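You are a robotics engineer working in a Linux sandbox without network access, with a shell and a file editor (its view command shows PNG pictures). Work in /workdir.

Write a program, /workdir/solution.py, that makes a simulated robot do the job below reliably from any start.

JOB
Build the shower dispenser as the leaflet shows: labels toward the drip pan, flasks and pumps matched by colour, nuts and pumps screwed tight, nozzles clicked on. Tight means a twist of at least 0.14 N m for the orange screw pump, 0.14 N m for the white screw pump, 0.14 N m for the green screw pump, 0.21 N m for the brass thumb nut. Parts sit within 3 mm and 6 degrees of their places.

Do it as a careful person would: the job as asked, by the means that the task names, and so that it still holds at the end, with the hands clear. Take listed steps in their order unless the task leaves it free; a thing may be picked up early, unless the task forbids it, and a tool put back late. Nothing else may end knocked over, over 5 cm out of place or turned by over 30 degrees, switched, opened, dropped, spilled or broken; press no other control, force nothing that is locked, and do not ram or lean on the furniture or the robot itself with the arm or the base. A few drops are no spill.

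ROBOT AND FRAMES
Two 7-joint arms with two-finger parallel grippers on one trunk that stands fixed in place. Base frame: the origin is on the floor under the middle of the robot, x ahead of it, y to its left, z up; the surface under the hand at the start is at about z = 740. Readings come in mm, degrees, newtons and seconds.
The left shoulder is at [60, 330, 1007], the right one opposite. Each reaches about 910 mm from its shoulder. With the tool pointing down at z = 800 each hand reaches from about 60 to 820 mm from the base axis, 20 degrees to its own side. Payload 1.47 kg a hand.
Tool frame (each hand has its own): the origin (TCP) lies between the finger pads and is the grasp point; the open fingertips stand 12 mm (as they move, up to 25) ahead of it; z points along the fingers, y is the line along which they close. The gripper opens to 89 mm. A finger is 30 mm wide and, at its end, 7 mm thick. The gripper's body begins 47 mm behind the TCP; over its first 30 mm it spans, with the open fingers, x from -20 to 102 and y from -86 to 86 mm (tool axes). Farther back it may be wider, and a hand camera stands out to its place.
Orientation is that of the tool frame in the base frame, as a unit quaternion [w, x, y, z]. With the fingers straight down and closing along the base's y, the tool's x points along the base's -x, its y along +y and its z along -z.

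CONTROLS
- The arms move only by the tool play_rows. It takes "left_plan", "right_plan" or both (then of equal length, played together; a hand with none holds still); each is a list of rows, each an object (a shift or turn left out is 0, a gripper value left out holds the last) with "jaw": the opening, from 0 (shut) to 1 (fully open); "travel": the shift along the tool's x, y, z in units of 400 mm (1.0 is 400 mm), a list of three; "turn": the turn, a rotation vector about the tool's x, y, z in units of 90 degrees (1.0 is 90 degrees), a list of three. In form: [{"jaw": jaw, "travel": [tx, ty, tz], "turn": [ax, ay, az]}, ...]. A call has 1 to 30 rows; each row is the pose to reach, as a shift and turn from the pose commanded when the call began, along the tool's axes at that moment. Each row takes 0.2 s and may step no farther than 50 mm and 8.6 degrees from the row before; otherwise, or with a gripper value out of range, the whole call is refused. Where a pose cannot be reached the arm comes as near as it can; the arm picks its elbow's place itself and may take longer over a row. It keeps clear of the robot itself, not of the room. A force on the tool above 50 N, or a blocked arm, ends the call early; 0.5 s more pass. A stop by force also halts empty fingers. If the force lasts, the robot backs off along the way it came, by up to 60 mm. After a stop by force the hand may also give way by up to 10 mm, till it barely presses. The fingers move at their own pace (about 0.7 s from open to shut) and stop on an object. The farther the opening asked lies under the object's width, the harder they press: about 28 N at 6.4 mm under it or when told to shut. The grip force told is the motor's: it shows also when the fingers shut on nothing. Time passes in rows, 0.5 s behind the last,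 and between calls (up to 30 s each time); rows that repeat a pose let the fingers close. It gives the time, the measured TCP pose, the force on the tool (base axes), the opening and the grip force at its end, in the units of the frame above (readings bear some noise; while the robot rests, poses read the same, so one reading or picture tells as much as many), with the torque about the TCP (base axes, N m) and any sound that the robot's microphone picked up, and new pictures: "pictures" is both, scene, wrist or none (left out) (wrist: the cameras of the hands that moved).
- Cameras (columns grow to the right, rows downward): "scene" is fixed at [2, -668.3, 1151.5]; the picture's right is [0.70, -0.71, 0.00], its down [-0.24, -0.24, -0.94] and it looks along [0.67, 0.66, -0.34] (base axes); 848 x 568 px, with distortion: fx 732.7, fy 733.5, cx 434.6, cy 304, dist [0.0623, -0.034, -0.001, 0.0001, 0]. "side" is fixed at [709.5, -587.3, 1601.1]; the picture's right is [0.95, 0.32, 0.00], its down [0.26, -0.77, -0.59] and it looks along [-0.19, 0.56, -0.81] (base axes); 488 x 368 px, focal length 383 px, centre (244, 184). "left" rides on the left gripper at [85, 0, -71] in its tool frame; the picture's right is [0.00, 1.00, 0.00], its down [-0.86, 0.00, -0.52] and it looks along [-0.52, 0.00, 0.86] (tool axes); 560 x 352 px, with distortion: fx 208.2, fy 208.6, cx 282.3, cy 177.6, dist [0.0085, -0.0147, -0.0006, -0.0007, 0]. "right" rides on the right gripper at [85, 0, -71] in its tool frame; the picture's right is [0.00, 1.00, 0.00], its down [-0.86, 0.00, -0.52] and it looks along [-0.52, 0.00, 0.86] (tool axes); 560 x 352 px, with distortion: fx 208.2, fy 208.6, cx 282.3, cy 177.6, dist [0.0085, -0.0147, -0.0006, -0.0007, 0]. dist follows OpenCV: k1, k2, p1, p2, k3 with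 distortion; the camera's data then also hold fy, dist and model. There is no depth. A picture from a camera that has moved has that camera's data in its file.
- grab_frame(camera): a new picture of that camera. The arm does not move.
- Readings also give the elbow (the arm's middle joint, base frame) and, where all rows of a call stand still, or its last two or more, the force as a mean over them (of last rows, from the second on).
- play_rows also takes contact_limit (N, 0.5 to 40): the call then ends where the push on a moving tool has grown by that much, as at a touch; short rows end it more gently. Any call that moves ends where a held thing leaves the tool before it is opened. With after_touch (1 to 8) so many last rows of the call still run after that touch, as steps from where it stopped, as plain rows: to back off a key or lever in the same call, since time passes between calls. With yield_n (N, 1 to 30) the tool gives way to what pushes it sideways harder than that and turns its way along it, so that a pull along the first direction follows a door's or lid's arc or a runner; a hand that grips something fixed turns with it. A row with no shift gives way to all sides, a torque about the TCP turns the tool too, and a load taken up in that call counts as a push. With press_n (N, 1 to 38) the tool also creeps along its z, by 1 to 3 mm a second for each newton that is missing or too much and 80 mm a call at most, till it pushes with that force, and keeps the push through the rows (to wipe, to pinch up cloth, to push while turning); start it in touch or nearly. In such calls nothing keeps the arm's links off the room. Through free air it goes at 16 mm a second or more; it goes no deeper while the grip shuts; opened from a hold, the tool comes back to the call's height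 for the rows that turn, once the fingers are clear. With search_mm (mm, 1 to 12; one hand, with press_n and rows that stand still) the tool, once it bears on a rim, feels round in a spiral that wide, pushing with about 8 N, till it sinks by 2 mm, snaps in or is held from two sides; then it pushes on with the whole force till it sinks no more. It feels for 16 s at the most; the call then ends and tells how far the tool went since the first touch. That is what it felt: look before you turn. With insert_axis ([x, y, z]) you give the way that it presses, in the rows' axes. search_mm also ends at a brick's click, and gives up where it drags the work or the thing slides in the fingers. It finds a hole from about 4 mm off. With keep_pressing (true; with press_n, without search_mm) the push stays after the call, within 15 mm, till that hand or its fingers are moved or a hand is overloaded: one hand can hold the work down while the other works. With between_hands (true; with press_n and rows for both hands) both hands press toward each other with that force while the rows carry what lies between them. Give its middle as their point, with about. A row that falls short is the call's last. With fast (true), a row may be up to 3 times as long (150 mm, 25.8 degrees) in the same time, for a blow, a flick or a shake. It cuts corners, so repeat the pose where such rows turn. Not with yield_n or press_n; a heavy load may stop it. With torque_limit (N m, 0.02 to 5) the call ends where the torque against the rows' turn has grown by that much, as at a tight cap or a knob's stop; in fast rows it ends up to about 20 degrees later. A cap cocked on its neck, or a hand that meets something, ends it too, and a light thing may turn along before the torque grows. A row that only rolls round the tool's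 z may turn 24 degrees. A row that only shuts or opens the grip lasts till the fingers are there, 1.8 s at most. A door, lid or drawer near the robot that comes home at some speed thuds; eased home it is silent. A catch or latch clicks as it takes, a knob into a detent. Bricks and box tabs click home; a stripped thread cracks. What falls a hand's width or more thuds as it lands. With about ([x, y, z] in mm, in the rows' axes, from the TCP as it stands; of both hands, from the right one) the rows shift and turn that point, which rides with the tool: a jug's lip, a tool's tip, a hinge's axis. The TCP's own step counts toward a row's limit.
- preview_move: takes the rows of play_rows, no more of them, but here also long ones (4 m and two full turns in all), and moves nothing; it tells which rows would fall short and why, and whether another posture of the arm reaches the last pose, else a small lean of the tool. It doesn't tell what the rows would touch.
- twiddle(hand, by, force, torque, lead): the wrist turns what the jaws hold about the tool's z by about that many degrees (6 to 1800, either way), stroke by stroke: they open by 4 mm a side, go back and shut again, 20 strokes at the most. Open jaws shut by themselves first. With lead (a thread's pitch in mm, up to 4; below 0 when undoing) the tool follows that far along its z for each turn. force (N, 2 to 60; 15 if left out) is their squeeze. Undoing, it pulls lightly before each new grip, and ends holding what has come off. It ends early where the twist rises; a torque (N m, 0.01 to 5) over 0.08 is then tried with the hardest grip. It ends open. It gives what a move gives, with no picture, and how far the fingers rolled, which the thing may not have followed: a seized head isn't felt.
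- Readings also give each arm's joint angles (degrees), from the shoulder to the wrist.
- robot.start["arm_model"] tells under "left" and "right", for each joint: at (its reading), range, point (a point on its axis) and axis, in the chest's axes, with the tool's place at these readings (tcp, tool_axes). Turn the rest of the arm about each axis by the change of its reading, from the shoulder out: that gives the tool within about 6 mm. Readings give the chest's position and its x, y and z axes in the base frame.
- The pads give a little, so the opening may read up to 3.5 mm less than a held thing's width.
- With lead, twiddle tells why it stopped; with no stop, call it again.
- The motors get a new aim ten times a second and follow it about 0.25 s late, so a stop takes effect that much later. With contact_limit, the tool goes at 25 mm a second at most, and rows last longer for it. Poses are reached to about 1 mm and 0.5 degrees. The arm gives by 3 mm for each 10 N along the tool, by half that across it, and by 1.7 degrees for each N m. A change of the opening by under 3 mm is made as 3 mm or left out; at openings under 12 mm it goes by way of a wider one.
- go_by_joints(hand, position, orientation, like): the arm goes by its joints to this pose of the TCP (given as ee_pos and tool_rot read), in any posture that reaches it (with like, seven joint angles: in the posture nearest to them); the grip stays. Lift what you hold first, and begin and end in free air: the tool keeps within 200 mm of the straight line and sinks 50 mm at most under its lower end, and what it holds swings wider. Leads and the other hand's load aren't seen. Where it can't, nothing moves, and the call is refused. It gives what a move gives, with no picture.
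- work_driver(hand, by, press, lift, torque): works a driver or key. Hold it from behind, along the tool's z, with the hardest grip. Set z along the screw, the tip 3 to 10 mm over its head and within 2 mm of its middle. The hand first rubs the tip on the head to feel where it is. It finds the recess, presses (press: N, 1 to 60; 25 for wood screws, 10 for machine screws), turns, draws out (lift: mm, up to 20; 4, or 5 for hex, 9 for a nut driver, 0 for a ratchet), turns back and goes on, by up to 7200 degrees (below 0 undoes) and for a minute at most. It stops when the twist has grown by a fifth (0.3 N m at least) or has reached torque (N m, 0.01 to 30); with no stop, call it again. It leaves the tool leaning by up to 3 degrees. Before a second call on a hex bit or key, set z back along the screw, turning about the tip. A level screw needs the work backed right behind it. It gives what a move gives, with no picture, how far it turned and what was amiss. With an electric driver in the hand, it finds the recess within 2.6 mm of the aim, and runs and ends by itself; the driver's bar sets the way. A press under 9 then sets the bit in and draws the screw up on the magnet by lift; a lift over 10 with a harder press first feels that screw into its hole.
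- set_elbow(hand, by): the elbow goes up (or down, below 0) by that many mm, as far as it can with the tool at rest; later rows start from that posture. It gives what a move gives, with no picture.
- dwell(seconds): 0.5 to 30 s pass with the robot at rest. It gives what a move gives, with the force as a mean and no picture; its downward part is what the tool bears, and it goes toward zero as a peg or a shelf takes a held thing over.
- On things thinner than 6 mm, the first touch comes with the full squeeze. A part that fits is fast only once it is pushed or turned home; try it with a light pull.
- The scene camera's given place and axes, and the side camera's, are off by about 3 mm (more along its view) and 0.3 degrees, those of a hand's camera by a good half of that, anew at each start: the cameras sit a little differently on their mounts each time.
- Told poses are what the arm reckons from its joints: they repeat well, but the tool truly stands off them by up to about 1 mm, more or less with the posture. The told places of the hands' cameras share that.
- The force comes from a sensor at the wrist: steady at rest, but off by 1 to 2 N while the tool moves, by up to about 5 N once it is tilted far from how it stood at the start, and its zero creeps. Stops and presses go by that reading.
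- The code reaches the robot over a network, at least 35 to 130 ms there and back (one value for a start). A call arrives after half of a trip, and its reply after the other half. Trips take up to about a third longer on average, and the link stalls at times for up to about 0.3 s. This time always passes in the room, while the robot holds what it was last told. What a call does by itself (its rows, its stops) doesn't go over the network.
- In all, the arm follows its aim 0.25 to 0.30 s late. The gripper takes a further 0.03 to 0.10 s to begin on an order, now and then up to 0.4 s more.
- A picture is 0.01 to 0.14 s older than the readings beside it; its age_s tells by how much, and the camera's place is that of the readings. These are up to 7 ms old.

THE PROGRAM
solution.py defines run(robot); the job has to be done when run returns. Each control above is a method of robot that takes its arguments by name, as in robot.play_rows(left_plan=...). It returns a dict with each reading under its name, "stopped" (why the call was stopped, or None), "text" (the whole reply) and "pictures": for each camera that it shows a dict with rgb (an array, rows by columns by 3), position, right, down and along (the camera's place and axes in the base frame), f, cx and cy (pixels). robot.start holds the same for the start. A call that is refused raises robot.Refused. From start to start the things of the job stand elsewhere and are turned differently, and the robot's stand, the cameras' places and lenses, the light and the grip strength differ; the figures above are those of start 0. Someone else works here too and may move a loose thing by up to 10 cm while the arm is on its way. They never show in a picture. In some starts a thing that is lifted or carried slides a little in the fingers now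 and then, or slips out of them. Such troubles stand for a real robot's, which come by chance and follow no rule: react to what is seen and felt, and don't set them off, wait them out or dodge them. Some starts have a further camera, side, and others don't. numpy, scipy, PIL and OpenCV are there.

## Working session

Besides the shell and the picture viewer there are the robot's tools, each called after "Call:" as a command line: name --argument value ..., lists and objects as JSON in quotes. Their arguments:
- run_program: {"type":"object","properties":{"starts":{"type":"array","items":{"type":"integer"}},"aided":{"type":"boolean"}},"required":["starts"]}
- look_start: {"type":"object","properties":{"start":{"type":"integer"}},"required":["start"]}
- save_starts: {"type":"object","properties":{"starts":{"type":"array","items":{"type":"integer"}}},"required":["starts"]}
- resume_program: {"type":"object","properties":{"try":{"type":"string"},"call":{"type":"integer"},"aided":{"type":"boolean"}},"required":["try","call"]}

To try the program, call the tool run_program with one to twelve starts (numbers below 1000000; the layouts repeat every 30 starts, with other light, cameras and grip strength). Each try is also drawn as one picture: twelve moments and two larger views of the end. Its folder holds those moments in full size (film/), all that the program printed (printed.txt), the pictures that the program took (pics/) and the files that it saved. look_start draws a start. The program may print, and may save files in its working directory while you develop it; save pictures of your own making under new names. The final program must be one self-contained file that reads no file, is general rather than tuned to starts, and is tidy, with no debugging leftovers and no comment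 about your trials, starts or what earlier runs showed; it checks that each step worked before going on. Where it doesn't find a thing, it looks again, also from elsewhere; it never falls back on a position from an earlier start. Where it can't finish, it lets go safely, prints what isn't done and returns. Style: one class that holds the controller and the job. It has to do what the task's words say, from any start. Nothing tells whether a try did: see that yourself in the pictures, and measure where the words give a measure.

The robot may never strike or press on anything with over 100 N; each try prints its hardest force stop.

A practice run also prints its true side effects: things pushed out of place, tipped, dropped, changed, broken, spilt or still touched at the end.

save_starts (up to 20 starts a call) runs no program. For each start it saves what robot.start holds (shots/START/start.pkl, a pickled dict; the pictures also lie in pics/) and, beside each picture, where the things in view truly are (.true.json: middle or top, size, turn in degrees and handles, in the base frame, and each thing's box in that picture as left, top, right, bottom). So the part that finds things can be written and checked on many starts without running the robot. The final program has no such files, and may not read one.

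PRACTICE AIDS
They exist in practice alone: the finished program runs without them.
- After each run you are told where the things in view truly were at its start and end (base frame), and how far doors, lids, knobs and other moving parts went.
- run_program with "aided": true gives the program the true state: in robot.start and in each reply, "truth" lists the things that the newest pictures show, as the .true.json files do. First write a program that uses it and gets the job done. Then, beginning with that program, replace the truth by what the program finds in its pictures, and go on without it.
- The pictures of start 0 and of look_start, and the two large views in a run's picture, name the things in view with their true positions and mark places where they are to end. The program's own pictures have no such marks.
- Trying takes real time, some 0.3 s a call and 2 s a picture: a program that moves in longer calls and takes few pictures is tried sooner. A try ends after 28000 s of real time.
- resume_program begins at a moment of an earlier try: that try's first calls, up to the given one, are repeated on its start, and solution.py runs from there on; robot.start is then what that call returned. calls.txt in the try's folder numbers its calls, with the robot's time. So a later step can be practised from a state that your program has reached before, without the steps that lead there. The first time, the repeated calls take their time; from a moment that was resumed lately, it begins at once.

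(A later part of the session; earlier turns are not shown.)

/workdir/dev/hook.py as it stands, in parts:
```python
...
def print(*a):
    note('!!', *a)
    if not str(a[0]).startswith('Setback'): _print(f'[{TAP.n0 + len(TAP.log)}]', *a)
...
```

```bash
cd /workdir && sed -n 420,760p dev/job.py
```

```text
        """Views of the whole table, by both hands."""
        views = []
        for hand, side in SIDES.items():
            self.switch(hand)
            for x, y, z, yaw in ((470, 290, 1000, 15), (620, 290, 1000, 15), (590, 280, 980, 90),
                                 (570, 40, 950, 90), (540, 20, 950, 180), (580, 10, 950, 0)):
                self.travel(tool_pose(x, side * y, max(z, self.top() + 50), side * yaw), OPEN)
                views.append(self.look())
                self.unfold()
        return views

    def look_around(self, part):
        """Views of a part from four sides, from nearer if nothing is lost."""
        self.rounds += 1
        middle, level, options = middle_of(part), self.top() + 50, []
        points = self.obstacles()
        if part.lost:
            middle[2] = TABLE_Z
        heights = [level] if any(one.lost for one in self.parts) else [*np.arange(middle[2] + 70, level, 40), level]
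        for hand, yaw, height, slope in itertools.product(SIDES, range(0, 360, 30), heights, (0.2, 0.5, 0.85, 1.4)):
            back = slope * (height + 71 - middle[2]) - 85
            tool = pose(*middle[:2], 0, yaw + 11 * self.rounds) @ tool_pose(-back, 0, height, 0)
            if effort_of(hand, tool, OPEN, NOTHING, level) < np.inf and clearance(tool, OPEN, points) > 20:
                eye = (tool @ MOUNT)[:3, 3]
                cost = np.linalg.norm(eye - middle) + 120 * (hand != self.hand) + 300 * (slope > 1)
                cost += 0 if part.lost else 500 * hidden_share(part, eye, self.known())
                options.append(Record(hand=hand, tool=tool, way=unit(eye - middle), cost=cost))
        chosen, views = [], []
        while options and len(chosen) < 4:
            chosen.append(options.pop(np.argmin([option.cost for option in options])))
            for option in options:
                option.cost += 500 * max(0, 1 - np.linalg.norm(option.way - chosen[-1].way) / 0.8) ** 2
        for option in sorted(chosen, key=lambda one: (one.hand != self.hand, roll_of(one.hand, one.tool))):
            self.switch(option.hand)
            if self.reaches([at_level(option.tool, level), option.tool]):
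                self.travel(option.tool, OPEN)
                views.append(self.look())
        return views

    def sees(self, part, views, freedoms):
        """Fits the part to the views and tells whether it is really there."""
        before = part.pose
        quality = fit(part, views, self.known(), freedoms)
        share = colour_share(part, views, self.known())
        note(" see", part.kind, len(views), show(inverse(before) @ part.pose), f"q{quality:.2f} s{share:.2f}")  # dev
        if quality > (0.6 if share < FAIR_SHARE else fair_fit(part)):
            return True
        part.pose = before
        return False

    def read_label(self, flask, views):
        """Turns the flask's frame to its label, else to a side that no view shows; tells whether it is sure."""
        marks = label_marks(flask, views, self.known())
        note(" label", np.round(marks * 100, 1))  # dev
        flask.pose = flask.pose @ pose(yaw=90 * np.argmax(np.nan_to_num(marks, nan=FAINT_PRINT)))
        return (marks > CLEAR_PRINT).any()

    def survey(self):
        """Finds the base and all loose parts, and how the cameras sit on the hands."""
        self.parts, self.fixtures = [], []
        views = self.tour()
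        self.tints = {hand: table_tint([view for view in views if view.hand == hand]) for hand in SIDES}
        for view in views:
            view.tint = self.tints[view.hand]
        if search(self.base, views, []) < 0.15:
            raise RuntimeError("the base is not to be seen")
        self.parts = [self.base]
        self.adjust_cameras(views)
        for kind, colour in LOOSE_PARTS:
            part = new_part(kind, colour, pose(*self.base.pose[:3, 3]))
            part.lost = search(part, views, self.known(), {"yoke": 16, "pump": 81.3}.get(kind, 0)) < 0.2
            self.parts.append(part)
        self.adjust_cameras(views)
        self.pockets = pocket_colours(self.base, views)
        for part in self.known()[1:]:
            part.lost = not self.sees(part, views_of(part, views, 4), on_table(part, 2))
            if part.kind == "flask" and not part.lost and not self.read_label(part, views):
                self.read_label(part, views + self.look_around(part))
        self.fixtures = [new_part("leaflet", "white", leaflet_in(views))]
        self.add_holders()

    def add_holders(self):
        """The trestle stands under the yoke and the rack under the pumps."""
        for part in self.parts:
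            if part.lost:
                self.find(part)
        pumps = [part.pose[:2, 3] for part in self.loose("pump")]
        x, y = max((first - second for first, second in itertools.combinations(pumps, 2)), key=np.linalg.norm)
        self.fixtures += [new_part("trestle", "wood", at_level(self.loose("yoke")[0].pose, TABLE_Z)),
                          new_part("rack", "wood", pose(*np.mean(pumps, 0), TABLE_Z, np.degrees(np.arctan2(-x, y))))]

    def adjust_cameras(self, views):
        for hand in SIDES:
            self.mounts[hand] = calibrate([view for view in views if view.hand == hand], self.base, self.known())

    def find(self, part):
        """Looks for a lost part near where it was, else all over the table, and then closely."""
        part.seat, guess = None, part.pose
        for views in (lambda: self.look_around(part), self.tour):
            views, others = views(), self.known()
            if locate(part, views, others) > 0.2:
                part.lost = False
                near = self.look_around(part)
                quality = locate(part, near if len(near) > 1 else views + near, others, everywhere=False)
                note("found", part.name, show(part.pose), round(tilt_of(part.pose)), middle_of(part), round(quality, 2))  # dev
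                if quality > fair_fit(part) + 0.09:
                    if part.kind == "flask" and tilt_of(part.pose) < 1:
                        self.read_label(part, views + near)
                    part.seat = self.seat_under(part)
                    return views + near
                part.not_at.append(middle_of(part))
            part.pose, part.lost = guess, True
        if DEV and len(part.not_at) > 5: raise SystemExit("lost")  # dev
        raise RuntimeError(f"{part.name} is not to be found")

    def check_around(self, places, views):
        """Makes sure of the loose parts near places where something has fallen."""
        for part in self.parts[1:]:
            near = np.linalg.norm((middle_of(part) - places)[:, :2], axis=1).min() < 170
            if near and part.seat is None and not part.lost:
                part.lost = not (self.sees(part, views_of(part, views, 4, self.known()), on_table(part, 2))
                                 or self.sees(part, self.look_around(part), on_table(part, 2)))

    def seat_under(self, part):
        """How a part sits on the dispenser, if it has been found in a place of its own."""
        grip = GRIPS[part.kind]
        for kind, colour, seat in self.steps():
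            off = inverse(self.base.pose @ seat) @ part.pose
            x, y, z = off[:3, 3]
            skew = wrap(yaw_of(off), grip.period)
            if ((kind, colour) == (part.kind, part.colour) and np.hypot(x, y) < 4 and -4 < z < grip.rest + 3.5
                    and tilt_of(off) < 5 and abs(skew) < 8):
                return seat @ pose(z=np.clip(z, 0, grip.rest), yaw=yaw_of(off) - skew)
        return None

    def inspect(self):
        """Looks at the dispenser from two sides and brings the poses of its parts up to date."""
        views, side = [], SIDES[self.hand]
        x, y, _ = self.base.pose[:3, 3]
        for dx, dy, yaw in ((-10, -20, 90), (5, 0, 0)):
            self.travel(tool_pose(x + dx, y + side * dy, self.top() + 55, side * yaw), OPEN)
            views.append(self.look())
        freedoms = np.diag([1.5, 1.5, 0.7, 0.05, 0.05, 0.4])
        if not self.sees(self.base, views, freedoms):
            search(self.base, views, [])
            if not self.sees(self.base, views, freedoms):
                raise RuntimeError("the base is not to be seen")
        for part in self.parts:
            if part.seat is not None:
                part.pose = self.base.pose @ part.seat
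        self.sighted_by = self.hand
        return views

    def mind_slide(self):
        """Allows for how far the held part has slid between the pads; tells whether that could be seen."""
        part = self.held
        part.last_view = self.look()
        slide = slide_between(part.first_view, part.last_view, part.shape, inverse(part.first_grasp))
        if slide is not None:
            part.grasp = part.first_grasp @ inverse(slide)
            part.pose = self.tool() @ inverse(part.grasp)
        return slide is not None

    # ---- planning

    def loose(self, kind, colour=None):
        return [part for part in self.parts
                if part.kind == kind and colour in (None, part.colour) and part.seat is None]

    def seated(self, kind, seat):
        return next((part for part in self.parts if part.kind == kind and part.seat is not None
                     and gap_between(part.seat, seat)[0] < 15), None)

    def wariness(self, tool):
        """How much a tool pose is like those at which the hand has been held up."""
        gaps = [gap_between(tool, mishap) for mishap in self.mishaps]
        return sum(8 * np.exp(-(distance / 25) ** 2 - (angle / 22) ** 2) for distance, angle in gaps)

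    def plans(self, part, goal, pitches=PITCHES, also=()):
        """Hands and grasps that bring the part to the goal, the easiest first."""
        grip, plans, top = GRIPS[part.kind], [], self.top()
        points = self.obstacles(part, also)
        foot = top + HEADROOM - corners_of(part.shape)[..., 2].min() * (pitches != [0])
        for pitch, hand in itertools.product(pitches, SIDES):
            cost = abs(pitch) / 10 + 0.7 * (hand != self.hand)
            if len(plans) > 5 and cost + 2.6 > sorted(plan.effort for plan in plans)[5]:
                continue
            grasps = {yaw: grasp_of(grip, yaw, pitch) for yaw in grip.yaws}
            drop = overhang(grip, grasps[grip.yaws[0]])
            level = max(foot + grasps[grip.yaws[0]][2, 3], top + 50)
            pick, place = ({yaw: effort_of(hand, frame @ grasp, grip.width + room, points, level)
                            for yaw, grasp in grasps.items()}
                           for frame, room in ((part.pose, 12), (raised(goal, drop), 8)))
            for here in grip.yaws:
                there = min((yaw for yaw in grip.yaws if (yaw - here) % grip.period == 0), key=place.get)
                effort = cost + pick[here] + place[there] + part.tried.count((hand, pitch, here))
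                effort += self.wariness(part.pose @ grasps[here])
                if effort < np.inf:
                    effort += 3 * hidden_share(part, (part.pose @ grasps[here] @ MOUNT)[:3, 3], self.fixtures) ** 2
                    plans.append(Record(effort=effort, part=part, hand=hand, grasp=grasps[here], width=grip.width,
                                        opening=grip.width + 12, out=UP, key=(hand, pitch, here), level=level,
                                        goal=goal @ pose(yaw=there - here)))
        return sorted(plans, key=lambda plan: plan.effort)

    def choose(self, plans):
        """The first of the plans whose poses the arm can really reach."""
        for plan in plans[:20]:
            self.switch(plan.hand)
            stops = [frame @ plan.grasp for frame in (plan.part.pose, plan.goal)]
            if self.reaches([frame for stop in stops
                             for frame in (at_level(stop, plan.level), stop, at_level(stop, plan.level))]):
                plan.part.tried.append(plan.key)
                note("plan", plan.key, round(plan.effort, 1))  # dev
                return plan
        return None

    def free_spots(self, part, lies, yaws):
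        """Poses on the bare table of a part that lies so over the origin, the roomiest first."""
        things = spatial.cKDTree(self.obstacles(part)[:, :2])
        outline = surface(Record(shape=part.shape, pose=lies), 15)
        places = np.array(list(itertools.product(range(420, 640, 15), range(-450, 451, 25), [0])))
        spots = []
        for yaw in yaws:
            points = (places[:, None] + carry(pose(yaw=yaw), outline))[..., :2]
            room = np.minimum(things.query(points)[0], 1.5 * (points[..., 0] - 380)).min(1)
            merit = room.clip(None, 100) - abs(places[:, 1]) / 20 - places[:, 0] / 20
            spots += [(merit[index], pose(*places[index], yaw) @ lies)
                      for index in np.argsort(-merit)[:90] if room[index] > 10]
        return [spot for _, spot in sorted(spots, key=lambda pair: -pair[0])]

    def holds(self, part):
        """Hands and grasps that can take a part however it lies."""
        points, holds, level = self.obstacles(), [], self.top() + 70
        away = np.linalg.norm(points - middle_of(part), axis=1)
        around = np.vstack([points[away < 70], points[(away >= 70) & (away < 300)][::3]])
        for hold, hand in itertools.product(grasps_from_above(part, around), SIDES):
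            tool = part.pose @ hold.grasp
            key = (hand, *np.round(tool[:3, 2] * 4), *np.round(tool[:3, 3] / 15))
            effort = hold.effort + effort_of(hand, tool, hold.opening, NOTHING, level)
            effort += self.wariness(tool) + part.tried.count(key)
            if effort < np.inf:
                holds.append(varied(hold, effort=effort + 0.5 * (hand != self.hand), part=part, hand=hand,
                                    out=-tool[:3, 2], key=key, level=level))
        note("holds", len(holds))  # dev
        return holds

    def plans_to_lay(self, part):
        """Plans that put a part on the table: upright, else with its top toward the robot for the next grip."""
        points, plans, kinds = self.obstacles(part), [], []
        options = [(hold.effort + cost, hold, lies)
                   for hold in self.holds(part) for cost, lies in ways_to_lay(part, hold)]
        for cost, hold, lies in sorted(options, key=lambda option: option[0]):
            kind = (hold.hand, *np.round((part.pose @ hold.grasp)[:3, [0, 2]].ravel() * 4), round(tilt_of(lies) / 20))
            if kind in kinds:
                continue
            kinds.append(kind)
            efforts = [(effort_of(hold.hand, spot @ hold.grasp, hold.width + 8, points, hold.level)
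                        + 2 * spot[0, 2] + rank / 200, rank, spot)
                       for rank, spot in enumerate(self.free_spots(part, lies, range(0, 360, 30))) if rank % 5 == 0]
            effort, _, spot = min(efforts, default=(np.inf, 0, None))
            if effort < np.inf:
                plans.append(varied(hold, effort=cost + effort, goal=spot))
            if len(plans) == 16 or len(kinds) == 40:
                break
        return sorted(plans, key=lambda plan: plan.effort)

    def plans_to_turn(self, part, goal):
        """Plans that take a lying pump straight to its goal."""
        points, plans = self.obstacles(part), []
        for hold in self.holds(part):
            if (lean := 180 - tilt_of(hold.grasp)) < 70:
                level = self.top() + HEADROOM + TUBE + hold.grasp[2, 3]
                goals = [goal @ pose(yaw=yaw) for yaw in range(0, 360, 20)]
                efforts = [effort_of(hold.hand, end @ hold.grasp, hold.width + 8, points, level) for end in goals]
                if (effort := hold.effort + min(efforts) + lean / 20) < np.inf:
                    plans.append(varied(hold, effort=effort, goal=goals[np.argmin(efforts)]))
        return sorted(plans, key=lambda plan: plan.effort)[::2]

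    def plans_to_push(self, part):
        """Plans that push a part with the shut fingers toward where it has more room."""
        others, plans, level = [other for other in self.known() if other is not part], [], self.top() + 50
        points, itself = np.vstack([surface(other, 9) for other in others]), surface(part)
        for gain, shift in sorted(shifts_for_room(part, others, yaw_of(self.base.pose)), key=lambda pair: -pair[0]):
            found, poses = [], sorted(pushing_poses(part, unit(shift)), key=lambda pair: pair[0])
            shifts = [pose(*length * unit(shift)) for length in np.arange(0, min(np.linalg.norm(shift) + 10, 140), 11)]
            for (cost, tool), hand in itertools.product(poses, SIDES):
                if len(found) < 60 and effort_of(hand, tool, 0, itself, level) < np.inf:
                    stroke = (effort_of(hand, step @ tool, 0, points, level) for step in shifts)
                    if len(efforts := list(itertools.takewhile(np.isfinite, stroke))) > 2:
                        effort = cost + np.mean(efforts) + self.wariness(tool) - gain / 3 - len(efforts) / 2
                        found.append(Record(effort=effort, part=part, hand=hand, grasp=inverse(part.pose) @ tool,
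                                            goal=shifts[len(efforts) - 1] @ part.pose, key=None, level=level))
            plans += sorted(found, key=lambda plan: plan.effort)[:4]
            if len(plans) > 12:
                break
        note("pushes", len(plans))  # dev
        return sorted(plans, key=lambda plan: plan.effort)

    # ---- handling

    def approach(self, plan):
        """Brings the open fingers round the part, looking at it twice on the way, and shuts them."""
        part, grasp, views, count = plan.part, plan.grasp, [], len(self.mishaps)
        above = surface(part)[:, 2].max() + 15 - lowest(part.pose @ grasp, plan.width)
        back = pose(*plan.out * min(above / plan.out[2], 70))
        self.travel(at_level(back @ part.pose @ grasp, self.top() + 50), OPEN)
        for shift in (3, 1.2):
            view = self.look()
            if views_of(part, [view], 1) and hidden_share(part, (view.tool @ view.mount)[:3, 3], self.known()) < 0.5:
                views.append(view)
                if not self.sees(part, [view], on_table(part, shift)):
                    part.lost, self.mishaps = True, self.mishaps[:count]
                    raise RuntimeError(f"{part.name} is not where it was")
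            if shift == 3:
                self.mishaps.append(part.pose @ grasp)
                self.go(back @ part.pose @ grasp, plan.opening, contact_limit=8)
        fit(part, views, self.known(), on_table(part, 1, 0.5))
        if not self.move(part.pose @ grasp, contact_limit=6):
            self.move(part.pose @ grasp, contact_limit=4)
        if gap_between(part.pose @ grasp, self.tool())[0] < 4:
            self.grip(0)
        note(" grip", self.width(), show(inverse(part.pose @ grasp) @ self.tool()))  # dev
        if abs(self.width() - plan.width) > 2.5:
            part.lost = True
            self.grip(plan.opening)
            self.go(back @ self.aim[self.hand])
            raise RuntimeError(f"{part.name} did not come between the fingers")
        self.mishaps.pop()

    def pick(self, plan):
        part = plan.part
        self.approach(plan)
        held = inverse(self.tool()) @ part.pose
        held[1, 3] = inverse(plan.grasp)[1, 3]
        self.held, part.grasp, part.origin, part.not_at = part, inverse(held), part.pose, []
        part.first_view, part.first_grasp = self.look(), part.grasp
        if not self.move(pose(*25 * plan.out) @ self.aim[self.hand], contact_limit=10) and self.now["stopped"]:
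            self.mishaps.append(part.origin @ part.grasp)
            self.move(part.origin @ part.grasp, contact_limit=15)
            part.lost = True
            self.let_go()
```

```bash
cd /workdir && sed -n 760,1076p dev/job.py
```

```text
            self.let_go()
            raise RuntimeError(f"{part.name} is caught")

    def let_go(self):
        """Opens the fingers a little and draws them up along their pads."""
        self.held, across = None, self.tool()[:3, 1]
        self.grip(self.width() + 8)
        self.go(pose(*45 * unit(UP - across * across[2])) @ self.aim[self.hand])

    def hover(self, goal):
        """Brings the held part over a goal and tells whether its pose in the hand is still known."""
        self.convey(goal @ self.held.grasp)
        known = self.mind_slide()
        self.go(at_level(goal @ self.held.grasp, self.aim[self.hand][2, 3]))
        return known

    def put_down(self, spot):
        part = self.held
        self.hover(spot)
        self.move(raised(spot @ part.grasp, 25), contact_limit=6)
        self.move(raised(spot @ part.grasp, -2), stride=10, contact_limit=4)
        self.let_go()
        part.pose = spot

    def set_aside(self, part, goal, pitches=PITCHES, also=()):
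        """Moves a part to a spot on the table from which it can be brought to its goal."""
        for spot in self.free_spots(part, pose(z=TABLE_Z), (0, -15, 15))[:90:3]:
            part.pose, stands = spot, part.pose
            onward = self.plans(part, goal, pitches, also)
            part.pose = stands
            if onward and (plan := self.choose(self.plans(part, spot))):
                note("aside", show(spot))  # dev
                self.pick(plan)
                self.put_down(plan.goal)
                return True
        return False

    def shove(self, plan):
        """Pushes a part along with the shut fingers."""
        start, end = plan.part.pose @ plan.grasp, plan.goal @ plan.grasp
        note("shove", show(plan.part.pose), "by", (end - start)[:3, 3], "from", show(start), round(180 - tilt_of(start)))  # dev
        self.travel(at_level(start, plan.level), 0)
        self.mishaps.append(start)
        plan.part.lost = True
        self.go(start, contact_limit=6)
        self.move(end, contact_limit=7)
        plan.part.pose = self.tool() @ inverse(plan.grasp)
        self.go(pose(*5 * unit((start - end)[:3, 3])) @ raised(self.tool(), 1))

    def lay_down(self, part):
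        """Puts a part on the bare table, upright if the grip allows it; one that can't be gripped is pushed."""
        if plan := self.choose(self.plans_to_lay(part)):
            note("lay", show(plan.goal), round(tilt_of(plan.goal)), "tilts", round(180 - tilt_of(part.pose @ plan.grasp)), round(180 - tilt_of(plan.goal @ plan.grasp)))  # dev
            self.pick(plan)
            self.put_down(plan.goal)
        elif plan := self.choose(self.plans_to_push(part)):
            self.shove(plan)
        else:
            part.lost = True
            part.not_at.append(middle_of(part))
            raise RuntimeError(f"{part.name} is out of reach")
        part.lost = True
        self.find(part)

    def recover(self):
        """Puts back what is still held, finds what is lost and stands up what has fallen."""
        if part := self.held:
            self.go(raised(self.aim[self.hand], 10))
            self.put_down(part.origin)
            part.lost = True
        for part in [part for part in self.parts if part.lost]:
            self.sighted_by, last_seen = None, middle_of(part)
            views = self.find(part)
            self.check_around([last_seen, middle_of(part)], views)
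        for part in self.parts:
            if part.lost:
                self.find(part)
        for part in self.parts:
            if part.seat is None and part.kind != "pump" and tilt_of(part.pose) > 1:
                self.lay_down(part)
                if tilt_of(part.pose) > 1:
                    raise RuntimeError(f"{part.name} does not stand yet")

    # ---- fitting

    def lower(self, goal, entry, force):
        """Lowers the held part, slowly where it meets the rim, and gives the height that is left."""
        tool = goal @ self.held.grasp
        slowly = [raised(tool, height) for height in np.arange(entry + 2, max(entry - 8, -3), -1.0)]
        if (self.move(raised(tool, entry + 3), rest=1, contact_limit=force + 2)
                and self.play(slowly, contact_limit=force)):
            self.move(raised(tool, -3), stride=20, contact_limit=7)
        self.mind_slide()
        left = step_of(inverse(goal) @ self.held.pose)
        note(" lower", np.round(left, 1), self.now[self.hand + "_wrist_force"])  # dev
        return left[2]

    def back_off(self, goal, entry):
        self.go(at_level(self.aim[self.hand], (goal @ self.held.grasp)[2, 3] + entry + 3), stride=10)

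    def insert(self, goal, entry):
        """Lowers the held part into its seat; where it lands on the rim, lifts it and tries beside."""
        for x, y, yaw in PECKS:
            if self.lower(goal @ pose(x, y, 0, yaw), entry, 3.5) < min(entry / 2, 10):
                return
            self.back_off(goal, entry)
        raise RuntimeError(f"{self.held.name} does not go in")

    def start_on(self, goal, entry):
        """Starts a nut, pump or nozzle on its stud: feels the rim beside it, then where it sinks deeper."""
        heights = {}
        for probe in PROBES:
            if (height := self.lower(goal @ pose(*probe), entry, 8)) < entry + 3:
                heights[probe] = height
                rim, deepest = max(heights.values()), min(heights, key=heights.get)
                if rim - heights[deepest] > 1.5:
                    if deepest != probe:
                        self.back_off(goal, entry)
                        height = self.lower(goal @ pose(*deepest), entry, 8)
                    if rim - height > 4.5 or rim - self.push(goal) > 3.8:
                        return
                    del heights[deepest]
            self.back_off(goal, entry)
        raise RuntimeError(f"{self.held.name} does not go on")

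    def push(self, goal):
        """Pushes the held part firmly down and gives the height that is left."""
        self.play([self.aim[self.hand]] * 8, press_n=16, insert_axis=(-self.tool()[2, :3]).tolist())
        self.move(self.tool())
        self.mind_slide()
        note(" push", round(step_of(inverse(goal) @ self.held.pose)[2], 1))  # dev
        return step_of(inverse(goal) @ self.held.pose)[2]

    def place(self, plan):
        """Brings a part to its seat, or onto the stud on which it is to be fastened."""
        part, grip = plan.part, GRIPS[plan.part.kind]
        seat = inverse(self.base.pose) @ plan.goal
        if self.sighted_by != self.hand:
            self.inspect()
        self.pick(plan)
        goal = self.base.pose @ seat
        if not self.hover(goal):
            raise RuntimeError(f"{part.name} has shifted in the fingers")
        views = views_of(self.base, [part.last_view], 1)
        if 0 < fit(varied(self.base), views, self.known()[1:], on_table(self.base, 2)) < 0.2:
            raise RuntimeError("the base has been moved")
        if grip.rest:
            self.start_on(goal, grip.entry)
        else:
            drop = overhang(grip, plan.grasp)
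            self.insert(raised(goal, drop), grip.entry - drop)
        part.seat = raised(seat, grip.rest)
        self.let_go()
        part.pose = self.base.pose @ part.seat

    def tighten(self, part, seat):
        """Screws a nut or pump down until the twist has twice risen to its torque."""
        thread, grip = THREADS[part.kind], GRIPS[part.kind]
        plan = self.choose(self.plans(part, part.pose, [0]))
        if not plan:
            raise RuntimeError(f"{part.name} is out of reach")
        self.approach(plan)
        centre = part.pose[:2, 3]
        floor = (self.base.pose @ seat @ plan.grasp)[2, 3]
        tight = 0
        for _ in range(thread.calls):
            self.now = self.robot.twiddle(hand=self.hand, by=120 if tight else 720, force=28 if tight else 15,
                                          lead=thread.lead, torque=thread.torque)
            tight += "torque asked for" in (self.now["stopped"] or "")
            tool = self.aim[self.hand] = self.tool()
            note(" screw", self.now.get("fingers rolled"), tight, np.round(tool[:3, 3] - [*centre, floor], 1), self.now["stopped"] if not tight else "", self.now.get("heard"))  # dev
            self.move(tool_pose(*centre, max(tool[2, 3], floor), heading(tool)), grip.width + 10)
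            if tight == 2:
                break
        self.go(raised(self.aim[self.hand], 45))
        if tight < 2:
            raise RuntimeError(f"{part.name} does not get tight")

    def press(self, point, force, yaws=ANY_YAW):
        """Presses with the shut fingertips down to a point on the dispenser; tells whether it got home."""
        tools = [self.base.pose @ tool_pose(*point, yaw) @ pose(z=-fingertip(0)) for yaw in yaws]
        _, hand, tool = min(((effort_of(hand, tool, 0, NOTHING, self.top() + 50) + (hand != self.hand), hand, tool)
                             for hand in SIDES for tool in tools), key=lambda option: option[0])
        self.switch(hand)
        self.travel(raised(tool, 30), 0)
        self.move(raised(tool, 9), stride=10, contact_limit=5)
        self.play([raised(tool, height) for height in np.linspace(7, -GIVE * force - 8, 24)], contact_limit=force)
        left, snapped = self.tool()[2, 3] - tool[2, 3], "snap" in str(self.now.get("heard"))
        note(" press", force, round(left, 1), snapped, self.now[hand + "_wrist_force"], bool(self.now["stopped"]))  # dev
        self.go(raised(tool, 45))
        return snapped or abs(left) < 3.2

    def fasten(self, part, seat):
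        """Whatever a part needs once it has been let go."""
        x, y, z = seat[:3, 3]
        if part.kind in THREADS:
            self.tighten(part, seat)
        elif part.kind == "nozzle":
            if not any(self.press((x, y, z + 18), force) for force in (30, 38)):
                raise RuntimeError("the nozzle does not click on")
        elif part.kind == "yoke":
            for _ in range(3):
                if all([self.press((x, side * FLASK_PITCH / 2, z + 6), 10, (90, 270)) for side in (-1, 1)]):
                    break

    def sits(self, part, views):
        """Whether the views show a part in its place, and a flask with its label toward the pan."""
        place = part.pose = self.base.pose @ part.seat
        seen = self.sees(part, views, np.diag([1.2, 1.2, 2, 1, 1, 1.5 * (GRIPS[part.kind].period > 15)]))
        off, part.pose = abs(step_of(inverse(place) @ part.pose)), place
        if part.kind == "flask": note(" label", round(label_marks(part, views, self.known())[0] * 100, 1))  # dev
        if part.kind == "flask":
            front, *rest = label_marks(part, views, self.known())
            seen = seen and front > np.nanmax([FAINT_PRINT, *rest])
        return seen and (off < [3, 3, 4.2, 3.5, 3.5, 5]).all()

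    def confirm(self, part):
        """Checks from several sides that a part sits in its place."""
        self.grip(OPEN)
        if not self.sits(part, [self.look()] + self.inspect()) and not self.sits(part, self.look_around(part)):
            part.lost = True
            raise RuntimeError(f"{part.name} does not sit in its place")

    # ---- the steps

    def free_yoke(self):
        """Sets the yoke aside if the flasks, once in, would bar the hand's way to it."""
        yoke, goal = self.loose("yoke")[0], self.base.pose @ pose(FLASK_X, 0, PLATE + SLEEVE_TOP)
        coming = [new_part(kind, colour, self.base.pose @ seat)
                  for kind, colour, seat in self.steps() if kind in ("flask", "sleeve")]
        if not yoke.tried and not any(plan.effort < 8 for plan in self.plans(yoke, goal, also=coming)):
            self.set_aside(yoke, goal, also=coming)

    def bring(self, kind, colour, seat):
        """Takes the handiest part of a kind to the seat, by way of the table if need be."""
        if kind == "flask" and len(self.loose(kind)) == 3:
            self.free_yoke()
        pitches, parts = [0] if kind == "nut" else PITCHES, self.loose(kind, colour)
        for _ in range(2):
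            goal = self.base.pose @ seat
            plans = sum((self.plans(part, goal, pitches) if tilt_of(part.pose) < 20 else self.plans_to_turn(part, goal)
                         for part in parts), [])
            if plan := self.choose(sorted(plans, key=lambda found: found.effort)):
                self.place(plan)
                return plan.part
            if kind == "pump" or not self.set_aside(parts[0], goal, pitches):
                break
        self.lay_down(parts[0])
        raise RuntimeError(f"{parts[0].name} had to be moved first")

    def install(self, kind, colour, seat):
        self.recover()
        part = self.seated(kind, seat) or self.bring(kind, colour, seat)
        self.fasten(part, seat)
        part.seat = at_level(part.seat, seat[2, 3])
        self.confirm(part)

    def review(self):
        """Looks once more at the parts that later work could have knocked, and puts them right."""
        views = self.inspect()
        for kind, colour, seat in self.steps():
            part = self.seated(kind, seat)
            if kind in ("pan", "grid", "nozzle") and not (part and self.sits(part, views)):
                note("REVIEW", kind)  # dev
                self.install(kind, colour, seat)

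    def withdraw(self):
        """Puts down what is still held and takes the hand clear of the work."""
        if self.held:
            self.put_down(self.held.origin)
        self.travel(parking(self.hand))

    def persist(self, action, *details):
        """Tries an action again and again and tells whether it has worked."""
        for _ in range(ATTEMPTS):
            try:
                action(*details)
                return True
            except Exception as setback:
                if not isinstance(setback, RuntimeError): note(traceback.format_exc())  # dev
                print(f"Setback: {setback}.")
        return False

    def steps(self):
        yoke_level = PLATE + SLEEVE_TOP
        yield "pan", "blue", pose(PAN_X, 0, PLATE)
        yield "grid", "steel", pose(PAN_X, 0, PLATE + 3.6)
        for colour, y in self.pockets.items():
            yield "flask", colour, pose(FLASK_X, y, PLATE)
        for y in (POST_Y, -POST_Y):
            yield "sleeve", "black", pose(FLASK_X, y, PLATE)
        yield "yoke", "steel", pose(FLASK_X, 0, yoke_level)
        for y in (POST_Y, -POST_Y):
            yield "nut", "brass", pose(FLASK_X, y, yoke_level + 6)
        for colour, y in self.pockets.items():
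            yield "pump", colour, pose(FLASK_X, y, yoke_level + 9)
        for y in POCKETS:
            yield "nozzle", "black", pose(FLASK_X, y, yoke_level + 33)

    def build(self):
        if self.persist(self.survey):
            undone = list(self.steps())
            while undone and self.persist(self.install, *undone[0]):
                del undone[0]
            if undone:
                print("Not done: fitting", ", ".join(f"a {colour} {kind}" for kind, colour, _ in undone))
            elif self.persist(self.review):
                print("The dispenser is built.")
            else:
                print("Not done: the pan, the grid or a nozzle is out of place.")
        else:
            print("Not done: nothing is built, as the parts were not all found.")
        self.persist(self.withdraw)


def run(robot):
    Builder(robot).build()
```

```bash
cd /workdir && cat dev/q.py; cat dev/sim.py; cat dev/off.py; cat dev/s.sh; cat dev/n.sh; cat dev/pics.py; cat dev/calls.py; cat dev/ed.py
```

```text
exec(open('dev/sim.py').read())
R=Run('038_start68');b=builder(R,3)
def tool(r,h='left'):
    f=pose(*r[h+'_ee_pos']);f[:3,:3]=Rotation.from_quat(np.roll(r[h+'_tool_rot'],-1)).as_matrix();return f
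w=b.loose('flask','white')[0];o=[p for p in b.parts if p.kind=='flask' and p.colour=='orange'][0]
print(show(w.pose),show(o.pose))
held=inverse(tool(R.L[314][2]))@w.pose
for c in (308,316):
  t0=tool(R.L[c-1][2]);print(c,R.L[c-1][2]['left_joint angles'],R.L[c][2]['left_joint angles'],R.L[c][2]['left_elbow'],R.L[c][2]['text'][:100])
  for row in R.L[c][1]['left_plan']:
    t=t0@twist(np.r_[np.array(row['travel'])*400,np.array(row['turn'])*90])
    P=surface(varied(w,pose=t@held),3);H=surface(Record(shape=gripper_shape(44. if c==316 else 88.),pose=t),5)
    print(t[:3,3],round(heading(t)),'bottom',round(P[:,2].min()-740),'gap',round(distance_to(o.shape,carry(inverse(o.pose),P)).min(),1) if c==316 else '','hand',round(distance_to(o.shape,carry(inverse(o.pose),H)).min(),1))
exec(open('dev/off.py').read());exec(open('dev/job.py').read());DEV=False
def builder(R,i=200):
    b=Builder.__new__(Builder);b.__dict__.update(state(R,i))
    for p in b.parts: p.shape=shape_of(p.kind,p.colour);p.not_at=[]
    if not hasattr(b,'fixtures'): b.fixtures=[new_part('leaflet','white',leaflet_in(views(R,0,60)[:12]))] if not R.n0 else []
    b.mishaps=[]
    for p in b.fixtures: p.shape=shape_of(p.kind,p.colour)
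    return b
import pickle,json,glob,time,sys
exec(open('dev/vis.py').read()+open('dev/vis2.py').read()+open('dev/vis3.py').read())
note=print
np.set_printoptions(suppress=True,linewidth=200,precision=2)
def mkview(r,h,mount=MOUNT):
    p=r['pictures'][h];tool=np.eye(4);tool[:3,:3]=Rotation.from_matrix(np.array([p['right'],p['down'],p['along']]).T@MOUNT[:3,:3].T).as_matrix();tool[:3,3]=r[h+'_ee_pos']
    rgb=p['rgb'] if p['rgb'].ndim==3 else cv2.imdecode(p['rgb'],1)
    return Record(image=cv2.GaussianBlur(rgb.astype('f4'),(0,0),.6),rgb=rgb,lens=p,tool=tool,mount=mount,opening=r[h+'_grip_width'],hand=h,masks=None,layers={},tint=None)
def truth(s):
    al={}
    for f in glob.glob(f'shots/{s%30}/pics/*.true.json'):
        for t in json.load(open(f))['things']: al[(t['name'],tuple(t['centre']))]=t
    out=[]
    for t in al.values():
        k=[k for k in OUTLINES if k in t['name']][-1] if 'yoke' not in t['name'] else 'yoke'
        x,y,z=t['centre'];a=t['yaw']+90
        if k=='nozzle': x+=14.5*np.cos(np.radians(a));y+=14.5*np.sin(np.radians(a))
        out.append((k,x,y,a))
    return out
def draw(view,parts,sc=2,only=None):
    im=cv2.resize(view.rgb,None,fx=sc,fy=sc,interpolation=cv2.INTER_CUBIC)
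    for p in only or parts:
        t=trace(view,p,parts,2)
        if t:
            for u,o,w in zip(t.pixel,t.offset,t.weight): cv2.circle(im,tuple(np.round(u*sc+(sc-1)/2).astype(int)),1,(0,255,255) if abs(o)<.9 and w>.3 else (255,0,255),-1)
    return im
def show(f): return '(%.1f %.1f %.1f|%.1f %.1f %.1f)' % tuple(step_of(f))
class Run:
    def __init__(s,name):
        s.d=glob.glob(f'runs/{name}')[0];x=pickle.load(open(s.d+'/log.pkl','rb'));s.L,s.F=x[:2];s.n0=x[2] if len(x)>2 else 0
    def view(s,c,mount=MOUNT):
        r=s.L[c-s.n0][2];v=mkview(r,list(r['pictures'])[0],mount);v.call=c;v.tint=s.tint(v.hand);return v
    def tint(s,h):
        if not hasattr(s,'T'):
            s.T=pickle.loads(pickle.load(open(s.d+'/cps.pkl','rb'))[200])[2].get('tints') if s.n0 else None
            if not s.T: V=[mkview(r,k) for n,_,r in s.L[:60] for k in r.get('pictures',{})][:12];s.T={k:table_tint([v for v in V if v.hand==k]) for k in('left','right')}
        return s.T[h]
    def shots(s,a=0,b=1e9): return [i+s.n0 for i,x in enumerate(s.L) if x[2].get('pictures') and a<=i+s.n0<b]
    def fit(s,call,kind=None,i=-1):
        c,k,col,before,after,q,vs,oth,fr=[f for f in s.F if f[0]==call and kind in(None,f[1])][i]
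        p=new_part(k,col,after);p.before=before;p.q=q;p.fr=fr
        return p,[s.view(*v) for v in vs],[new_part(*o) for o in oth]
def save(ims,cols,out='v/a.png'):
    h=max(i.shape[0] for i in ims);w=max(i.shape[1] for i in ims);M=np.zeros((h*-(-len(ims)//cols),w*cols,3),'u1')
    for n,i in enumerate(ims): M[n//cols*h:n//cols*h+i.shape[0],n%cols*w:n%cols*w+i.shape[1]]=i
    cv2.imwrite(out,M[...,::-1])
def label(im,t): im=im.copy();cv2.putText(im,str(t),(4,14),0,.5,(255,255,0));return im
def state(R,i=200): return pickle.loads(pickle.load(open(R.d+'/cps.pkl','rb'))[i])[2]
def views(R,a,b):
    st=state(R);V=[R.view(c) for c in R.shots(a,b)]
    for v in V: v.mount=st['mounts'][v.hand]
    return V
def crop(v,p,parts,sc=4,r=45):
    im=draw(v,parts,sc,[p]);u=project(v,carry(inverse(v.tool@v.mount),middle_of(p)))*sc
    return label(cv2.getRectSubPix(im,(int(2*r*sc),int(2*r*sc)),(float(u[0]),float(u[1]))),v.call)
#!/bin/bash
# s.sh RUN a b : the story (drops, finds, plans, setbacks) between calls
/workdir/dev/n.sh $1 $2 $3 400 | grep -v 'judge\|spot\| see \|lower\|slide\|convey\|basecheck\| plan \|screw\| label\|heard\|short\| push\| press\|== step' | sed 's/np.float64//g; s/!! Setback: /! /; s/the //g' | cut -c1-${4:-130} | awk '{k=$0; sub(/^\[[0-9]+\] /,"",k); if(k!=p1&&k!=p2) print; p2=p1; p1=k}'
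#!/bin/bash
# n.sh RUN a b : notes between calls
awk -v a=$2 -v b=$3 '{n=substr($1,2)+0; if(n>=a&&n<b) print}' /workdir/runs/$1/notes.txt | grep -v 'see base\|preview' | cut -c1-${4:-150}
# pics.py RUN cols scale call|a-b|f:call[:kind] ... -> v/a.png
exec(open('dev/off.py').read())
R=Run(sys.argv[1]);sc=float(sys.argv[3]);ims=[]
for a in sys.argv[4:]:
    if a.startswith('f:'):
        a=a.split(':');p,V,O=R.fit(int(a[1]),*a[2:]);ims+=[label(draw(v,[p]+O,sc,[p]),v.call) for v in V]
    else:
        x=[int(i) for i in a.split('-')];ims+=[label(cv2.resize(R.view(c).rgb,None,fx=sc,fy=sc,interpolation=cv2.INTER_CUBIC),c) for c in R.shots(x[0],x[-1]+1)]
save(ims,int(sys.argv[2]))
# calls.py RUN a b [j]: compact call list
exec(open('dev/off.py').read())
R=Run(sys.argv[1])
for i,(n,k,r) in enumerate(R.L,R.n0):
    if int(sys.argv[2])<=i<int(sys.argv[3]) and 'clock' in r:
        h=k.get('hand') or ('left' if 'left_plan' in k else 'right')
        o={a:b for a,b in k.items() if not a.endswith('_plan') and a not in('hand','insert_axis')}
        ex=' | '.join(l[:70] for l in r['text'].split('\n') if l and not l.startswith(('left_','right_','chest','clock','left joints','right joints','stops so far')) and 'pics/' not in l)
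        print(i,h[0],r['clock'],r[h+'_ee_pos'],'w',r[h+'_grip_width'],r[h+'_grasp_force'],'F',r[h+'_wrist_force'],'T',r[h+'_ft_torque'],*([np.round(r[h+'_joint angles']).astype(int)] if len(sys.argv)>4 else []),*o.values(),ex[:200])
def edit(f,*pairs):
    s=open('/workdir/dev/'+f).read()
    for a,b in zip(pairs[::2],pairs[1::2]):
        assert s.count(a)==1,(s.count(a),a)
        s=s.replace(a,b)
    open('/workdir/dev/'+f,'w').write(s)
def between(f,a,b,new):
    s=open('/workdir/dev/'+f).read();assert s.count(a)==1,(s.count(a),a);i=s.index(a);j=s.index(b,i) if b else len(s)
    open('/workdir/dev/'+f,'w').write(s[:i]+new+s[j:])
```

```bash
cd /workdir && bash dev/n.sh 038_start68 270 345 170 2>&1 | head -70; python3 dev/calls.py 038_start68 303 320 | cut -c1-220
```

```text
[272]  slide [-0.2  0.2  0.1] 0.66 0.66
[278] plan ('left', 0, 90) 3.1
[285]  see flask 1 (0.0 0.1 0.0|0.0 0.0 1.2) q0.65 s1.00
[287]  see flask 1 (-0.1 0.0 0.0|0.0 0.0 -0.2) q0.62 s1.00
[289]  grip 43.9 (0.3 -0.2 0.1|-0.1 0.1 0.0)
[291]  convey [ 90 126 147 147 157 157]
[293]  slide [-0.1  0.2  0.1] 0.73 0.73
[298]  slide [-0.   0.1  0. ] 0.73 0.73
[298]  lower [-0.7  0.5  0.2  0.2  0.2 -0. ] [0.2, 2.6, 0.1]
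[307]  see flask 3 (-0.7 -0.2 -0.1|0.2 0.3 0.2) q0.70 s0.93
[307]  label 5.7
[307] == step 3 flask white t=754.5 cpu=226
[308] plan ('left', 0, 90) 5.2
[310]  see flask 1 (0.0 0.1 0.0|0.0 0.0 0.6) q0.82 s0.83
[312]  see flask 1 (0.0 -0.3 0.0|0.0 0.0 -0.1) q0.74 s0.79
[314]  grip 43.9 (-0.5 -0.3 -0.2|0.0 0.0 -0.2)
[316]  convey [ 80 133 159 159 159]
[318]  slide [-0.7 25.7  0.5] 0.63 0.04
[321]  slide [-0.4 25.4  0.4] 0.63 0.05
[321]  lower [-0.3 -0.  58.7  0.2  0.1 -0. ] [0.5, -0.2, -0.6]
[322] short (607.1 1.7 889.9|-133.3 120.2 0.5) (611.1 -2.0 918.0|-133.4 120.3 -1.8) [30.6, 36.2, 0.7, 74.7, -0.6, 68.0, -52.8] 
[323] !! Setback: the left hand did not get where it should.
[324] short (610.5 -1.6 903.0|-133.0 120.1 -1.6) (608.5 0.2 917.7|-133.1 120.0 -0.7) [30.8, 35.9, 0.6, 75.1, -1.1, 68.4, -52.5] 
[325] !! Setback: the left hand did not get where it should.
[326] short (608.8 0.1 911.8|-133.1 120.2 -0.4) (608.4 0.8 917.6|-132.8 120.3 -0.0) [30.8, 36.1, 0.6, 74.6, -1.2, 69.1, -52.5] 
[327] !! Setback: the left hand did not get where it should.
[328]  convey [129 159 159 159 159]
[330]  slide [-1.6 11.5  0.7] 0.59 0.17
303 l 748.9 [570.6, -19.8, 933.0] w 88.4 0.0 F [0.8, -0.1, -0.6] T [0.0, 0.1, -0.01] 
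304 l 750.7 [569.7, -21.1, 934.1] w 88.4 0.1 F [0.9, 0.0, -0.8] T [0.0, 0.11, -0.01] wrist 
305 l 753.5 [584.6, -0.5, 932.9] w 88.4 0.0 F [0.7, 0.0, -0.9] T [-0.01, 0.08, -0.01] 
306 l 754.5 [584.6, -0.5, 933.0] w 88.4 0.1 F [0.7, -0.1, -0.8] T [0.0, 0.08, -0.01] wrist 
308 l 758.4 [642.2, 220.8, 929.2] w 88.4 0.2 F [0.6, -0.6, -0.8] T [0.05, 0.08, 0.0] 
309 l 759.4 [642.4, 221.2, 929.4] w 88.4 0.1 F [0.7, -0.1, -0.8] T [0.0, 0.09, -0.01] wrist 
310 l 761.0 [642.1, 221.5, 905.6] w 56.4 0.1 F [0.8, -0.1, -0.6] T [0.0, 0.08, 0.0] 8 
311 l 762.0 [642.1, 221.5, 905.7] w 56.4 0.0 F [0.7, -0.2, -0.7] T [0.01, 0.09, 0.0] wrist 
312 l 765.5 [643.0, 221.7, 836.0] w 56.4 0.0 F [0.6, 0.0, -0.7] T [-0.01, 0.08, 0.0] 6 
313 l 767.5 [642.9, 221.7, 835.9] w 43.9 27.8 F [0.6, 0.0, -0.7] T [-0.02, 0.07, 0.0] 
314 l 768.4 [642.9, 221.7, 835.9] w 43.9 27.6 F [0.7, 0.0, -0.6] T [-0.03, 0.08, 0.0] wrist 
315 l 770.0 [642.5, 221.6, 861.3] w 43.9 26.0 F [0.3, -0.1, -0.6] T [-0.02, 0.08, -0.01] 10 
316 l 773.7 [606.7, 2.1, 993.9] w 43.9 27.7 F [0.7, 0.1, -1.6] T [-0.02, 0.09, 0.0] 
317 l 774.7 [606.4, 2.2, 993.9] w 43.9 27.7 F [0.6, 0.1, -1.5] T [-0.02, 0.08, 0.0] wrist 
318 l 775.9 [606.8, 1.6, 993.7] w 43.9 27.7 F [0.6, -0.1, -1.8] T [-0.01, 0.08, 0.0] 
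319 l 779.8 [607.1, 1.7, 931.6] w 43.9 28.1 F [0.8, 0.0, -0.4] T [-0.04, 0.08, 0.0] 5.5 stopped in row 3 (left hand): the force on the tool changed by as much
```

```bash
cd /workdir && grep -h " slide \[" runs/0{19,21,31,33,37,38}_start*/notes.txt -H | python3 -c "
import sys,re
last={}
for l in sys.stdin:
    m=re.match(r'runs/(\S+)/notes.txt:\[(\d+)\]\s+slide \[(.*)\] (\S+) (\S+)',l)
    if not m: continue
    v=[float(x) for x in m[3].split()]
    mag=(v[0]**2+v[1]**2)**.5
    if mag>2.4 and abs(mag-last.get(m[1],0))>2: print(m[1],m[2],v,m[4],m[5])
    last[m[1]]=mag
" | head -80; grep -n "def slide_between" -A45 dev/vis.py
```

```text
019_start36 200 [4.1, -1.6, 4.0] 0.23 0.17
019_start37 220 [3.4, -1.2, 3.1] 0.34 0.27
019_start38 100 [-0.5, 3.5, 0.2] 0.75 0.45
019_start38 212 [-2.4, 1.1, -0.8] 0.35 0.32
019_start39 415 [2.0, -1.9, 7.4] 0.66 0.64
019_start41 48 [-0.6, 2.8, 0.2] 0.91 0.82
019_start41 351 [0.4, 2.5, 1.3] 0.59 0.30
019_start42 52 [0.3, 3.8, -0.4] 0.81 0.55
019_start43 45 [-0.4, 2.5, 0.0] 0.88 0.79
019_start43 344 [-0.3, 3.1, 0.9] 0.60 0.30
019_start43 446 [-0.3, -3.1, 1.3] 0.55 0.15
019_start43 597 [-2.5, -0.1, -4.6] 0.70 0.51
021_start44 522 [0.9, 4.5, -11.1] 0.65 0.24
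021_start44 527 [-6.2, 26.4, 3.4] 0.37 0.33
031_start54 748 [2.3, 5.1, 0.0] 0.21 0.03
031_start54 764 [7.1, 15.8, -0.2] 0.19 -0.03
031_start54 768 [5.6, 12.1, 0.5] 0.21 0.01
033_start55 119 [-2.0, 6.5, 0.1] 0.64 0.30
033_start56 569 [-2.3, 2.1, 0.0] 0.83 0.83
033_start58 437 [3.8, 25.2, -0.8] 0.11 0.10
033_start58 835 [-2.5, 4.1, -3.8] 0.58 0.45
037_start64 222 [-2.3, 4.8, -2.8] 0.75 0.41
038_start102 47 [-1.0, 6.0, 0.2] 0.87 0.57
038_start102 152 [-0.2, 4.8, 0.4] 0.70 0.29
038_start67 186 [-5.3, 12.7, 0.2] 0.76 0.20
038_start67 259 [0.0, 20.6, -1.7] 0.54 0.14
038_start67 269 [-5.0, 20.7, -13.7] 0.54 0.08
038_start68 318 [-0.7, 25.7, 0.5] 0.63 0.04
038_start68 330 [-1.6, 11.5, 0.7] 0.59 0.17
038_start68 464 [-0.5, 14.5, 0.4] 0.13 0.10
038_start68 532 [0.1, -6.6, 4.2] 0.35 0.14
038_start68 587 [-4.9, 19.7, 0.2] 0.61 0.13
038_start68 599 [-1.2, 5.2, -0.1] 0.67 0.35
038_start68 665 [2.1, -6.0, 4.8] 0.40 0.16
038_start69 91 [-1.8, 6.4, -0.4] 0.89 0.65
038_start73 224 [-5.4, 21.7, -1.0] 0.71 0.13
407:def slide_between(first, second, shape, held):
408-    """How a held shape has slid or turned between the pads from one view to another.
409-
410-    Gives the motion in the tool's frame, or None if the shape is not to be found again.
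411-    """
412-    lens, pads = first.lens, fingertip(first.opening) - 8
413-    v, u = np.nonzero(cv2.Canny(np.uint8(first.image.clip(0, 255)), 20, 40)[:-22])
414-    rays = unit(np.c_[(u + 0.5 - lens["cx"]) / lens["f"], (v + 0.5 - lens["cy"]) / lens["f"], np.ones(len(u))])
415-    grown = shape.copy()
416-    grown[:, HALF] += 0.6
417-    things = [Record(shape=grown, pose=held), Record(shape=gripper_shape(first.opening - 3), pose=np.eye(4))]
418-    depth, _, owner = cast(things, first.mount[:3, 3], rays @ first.mount[:3, :3].T)
419-    points = (rays * depth[:, None])[owner[:, 0] == 0]
420-    if len(points) < 20:
421-        return None
422-    points = points[::1 + len(points) // 500]
423-    edges = pick_pixels(edge_field(first, 0.3), project(first, points)[None])[0]
424-    x, y, z = (carry(first.mount, points) - pads * UP).T
425-
426-    def matches(steps, field):
427-        along, down, turn = steps.T[..., None]
428-        cos, sin = np.cos(np.radians(turn)), np.sin(np.radians(turn))
429-        moved = np.dstack([cos * x + sin * z + along, y + 0 * turn, cos * z - sin * x + down + pads])
430-        found = pick_pixels(field, project(second, carry(inverse(second.mount), moved)))
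431-        return (found * edges).sum((1, 2)) / (edges ** 2).sum()
432-
433-    chance, downward = np.random.default_rng(0), unit(-second.tool[2, [0, 2, 1]] * [1, 1, 0])
434-    steps = chance.normal(size=(8000, 3)) * [2, 1.5, 4] + chance.uniform(-4, 22, (8000, 1)).clip(0) * downward
435-    for size, blur in ((1.0, 2.0), (0.4, 1.0), (0.15, 0.5)):
436-        field = edge_field(second, blur)
437-        aside = steps - (steps @ downward).clip(0)[:, None] * downward
438-        scores = np.concatenate([matches(some, field) for some in np.array_split(steps, 30)])
439-        best = steps[np.argsort(scores - 0.04 * np.log1p(aside ** 2 @ [0.4, 0.2, 0.1]))[-20:]]
440-        steps = np.vstack([best, (best + size * chance.normal(size=(50, 20, 3))).reshape(-1, 3)])
441-    moved, still = matches(np.array([best[-1], [0, 0, 0]]), field)
442-    note(" slide", best[-1].round(1), f"{moved:.2f} {still:.2f}")  # dev
443-    if moved < 0.2:
444-        return None
445-    along, down, turn = best[-1] * (moved > still + 0.08)
446-    return twist([along, 0, down + pads, 0, turn, 0]) @ pose(z=-pads)
```

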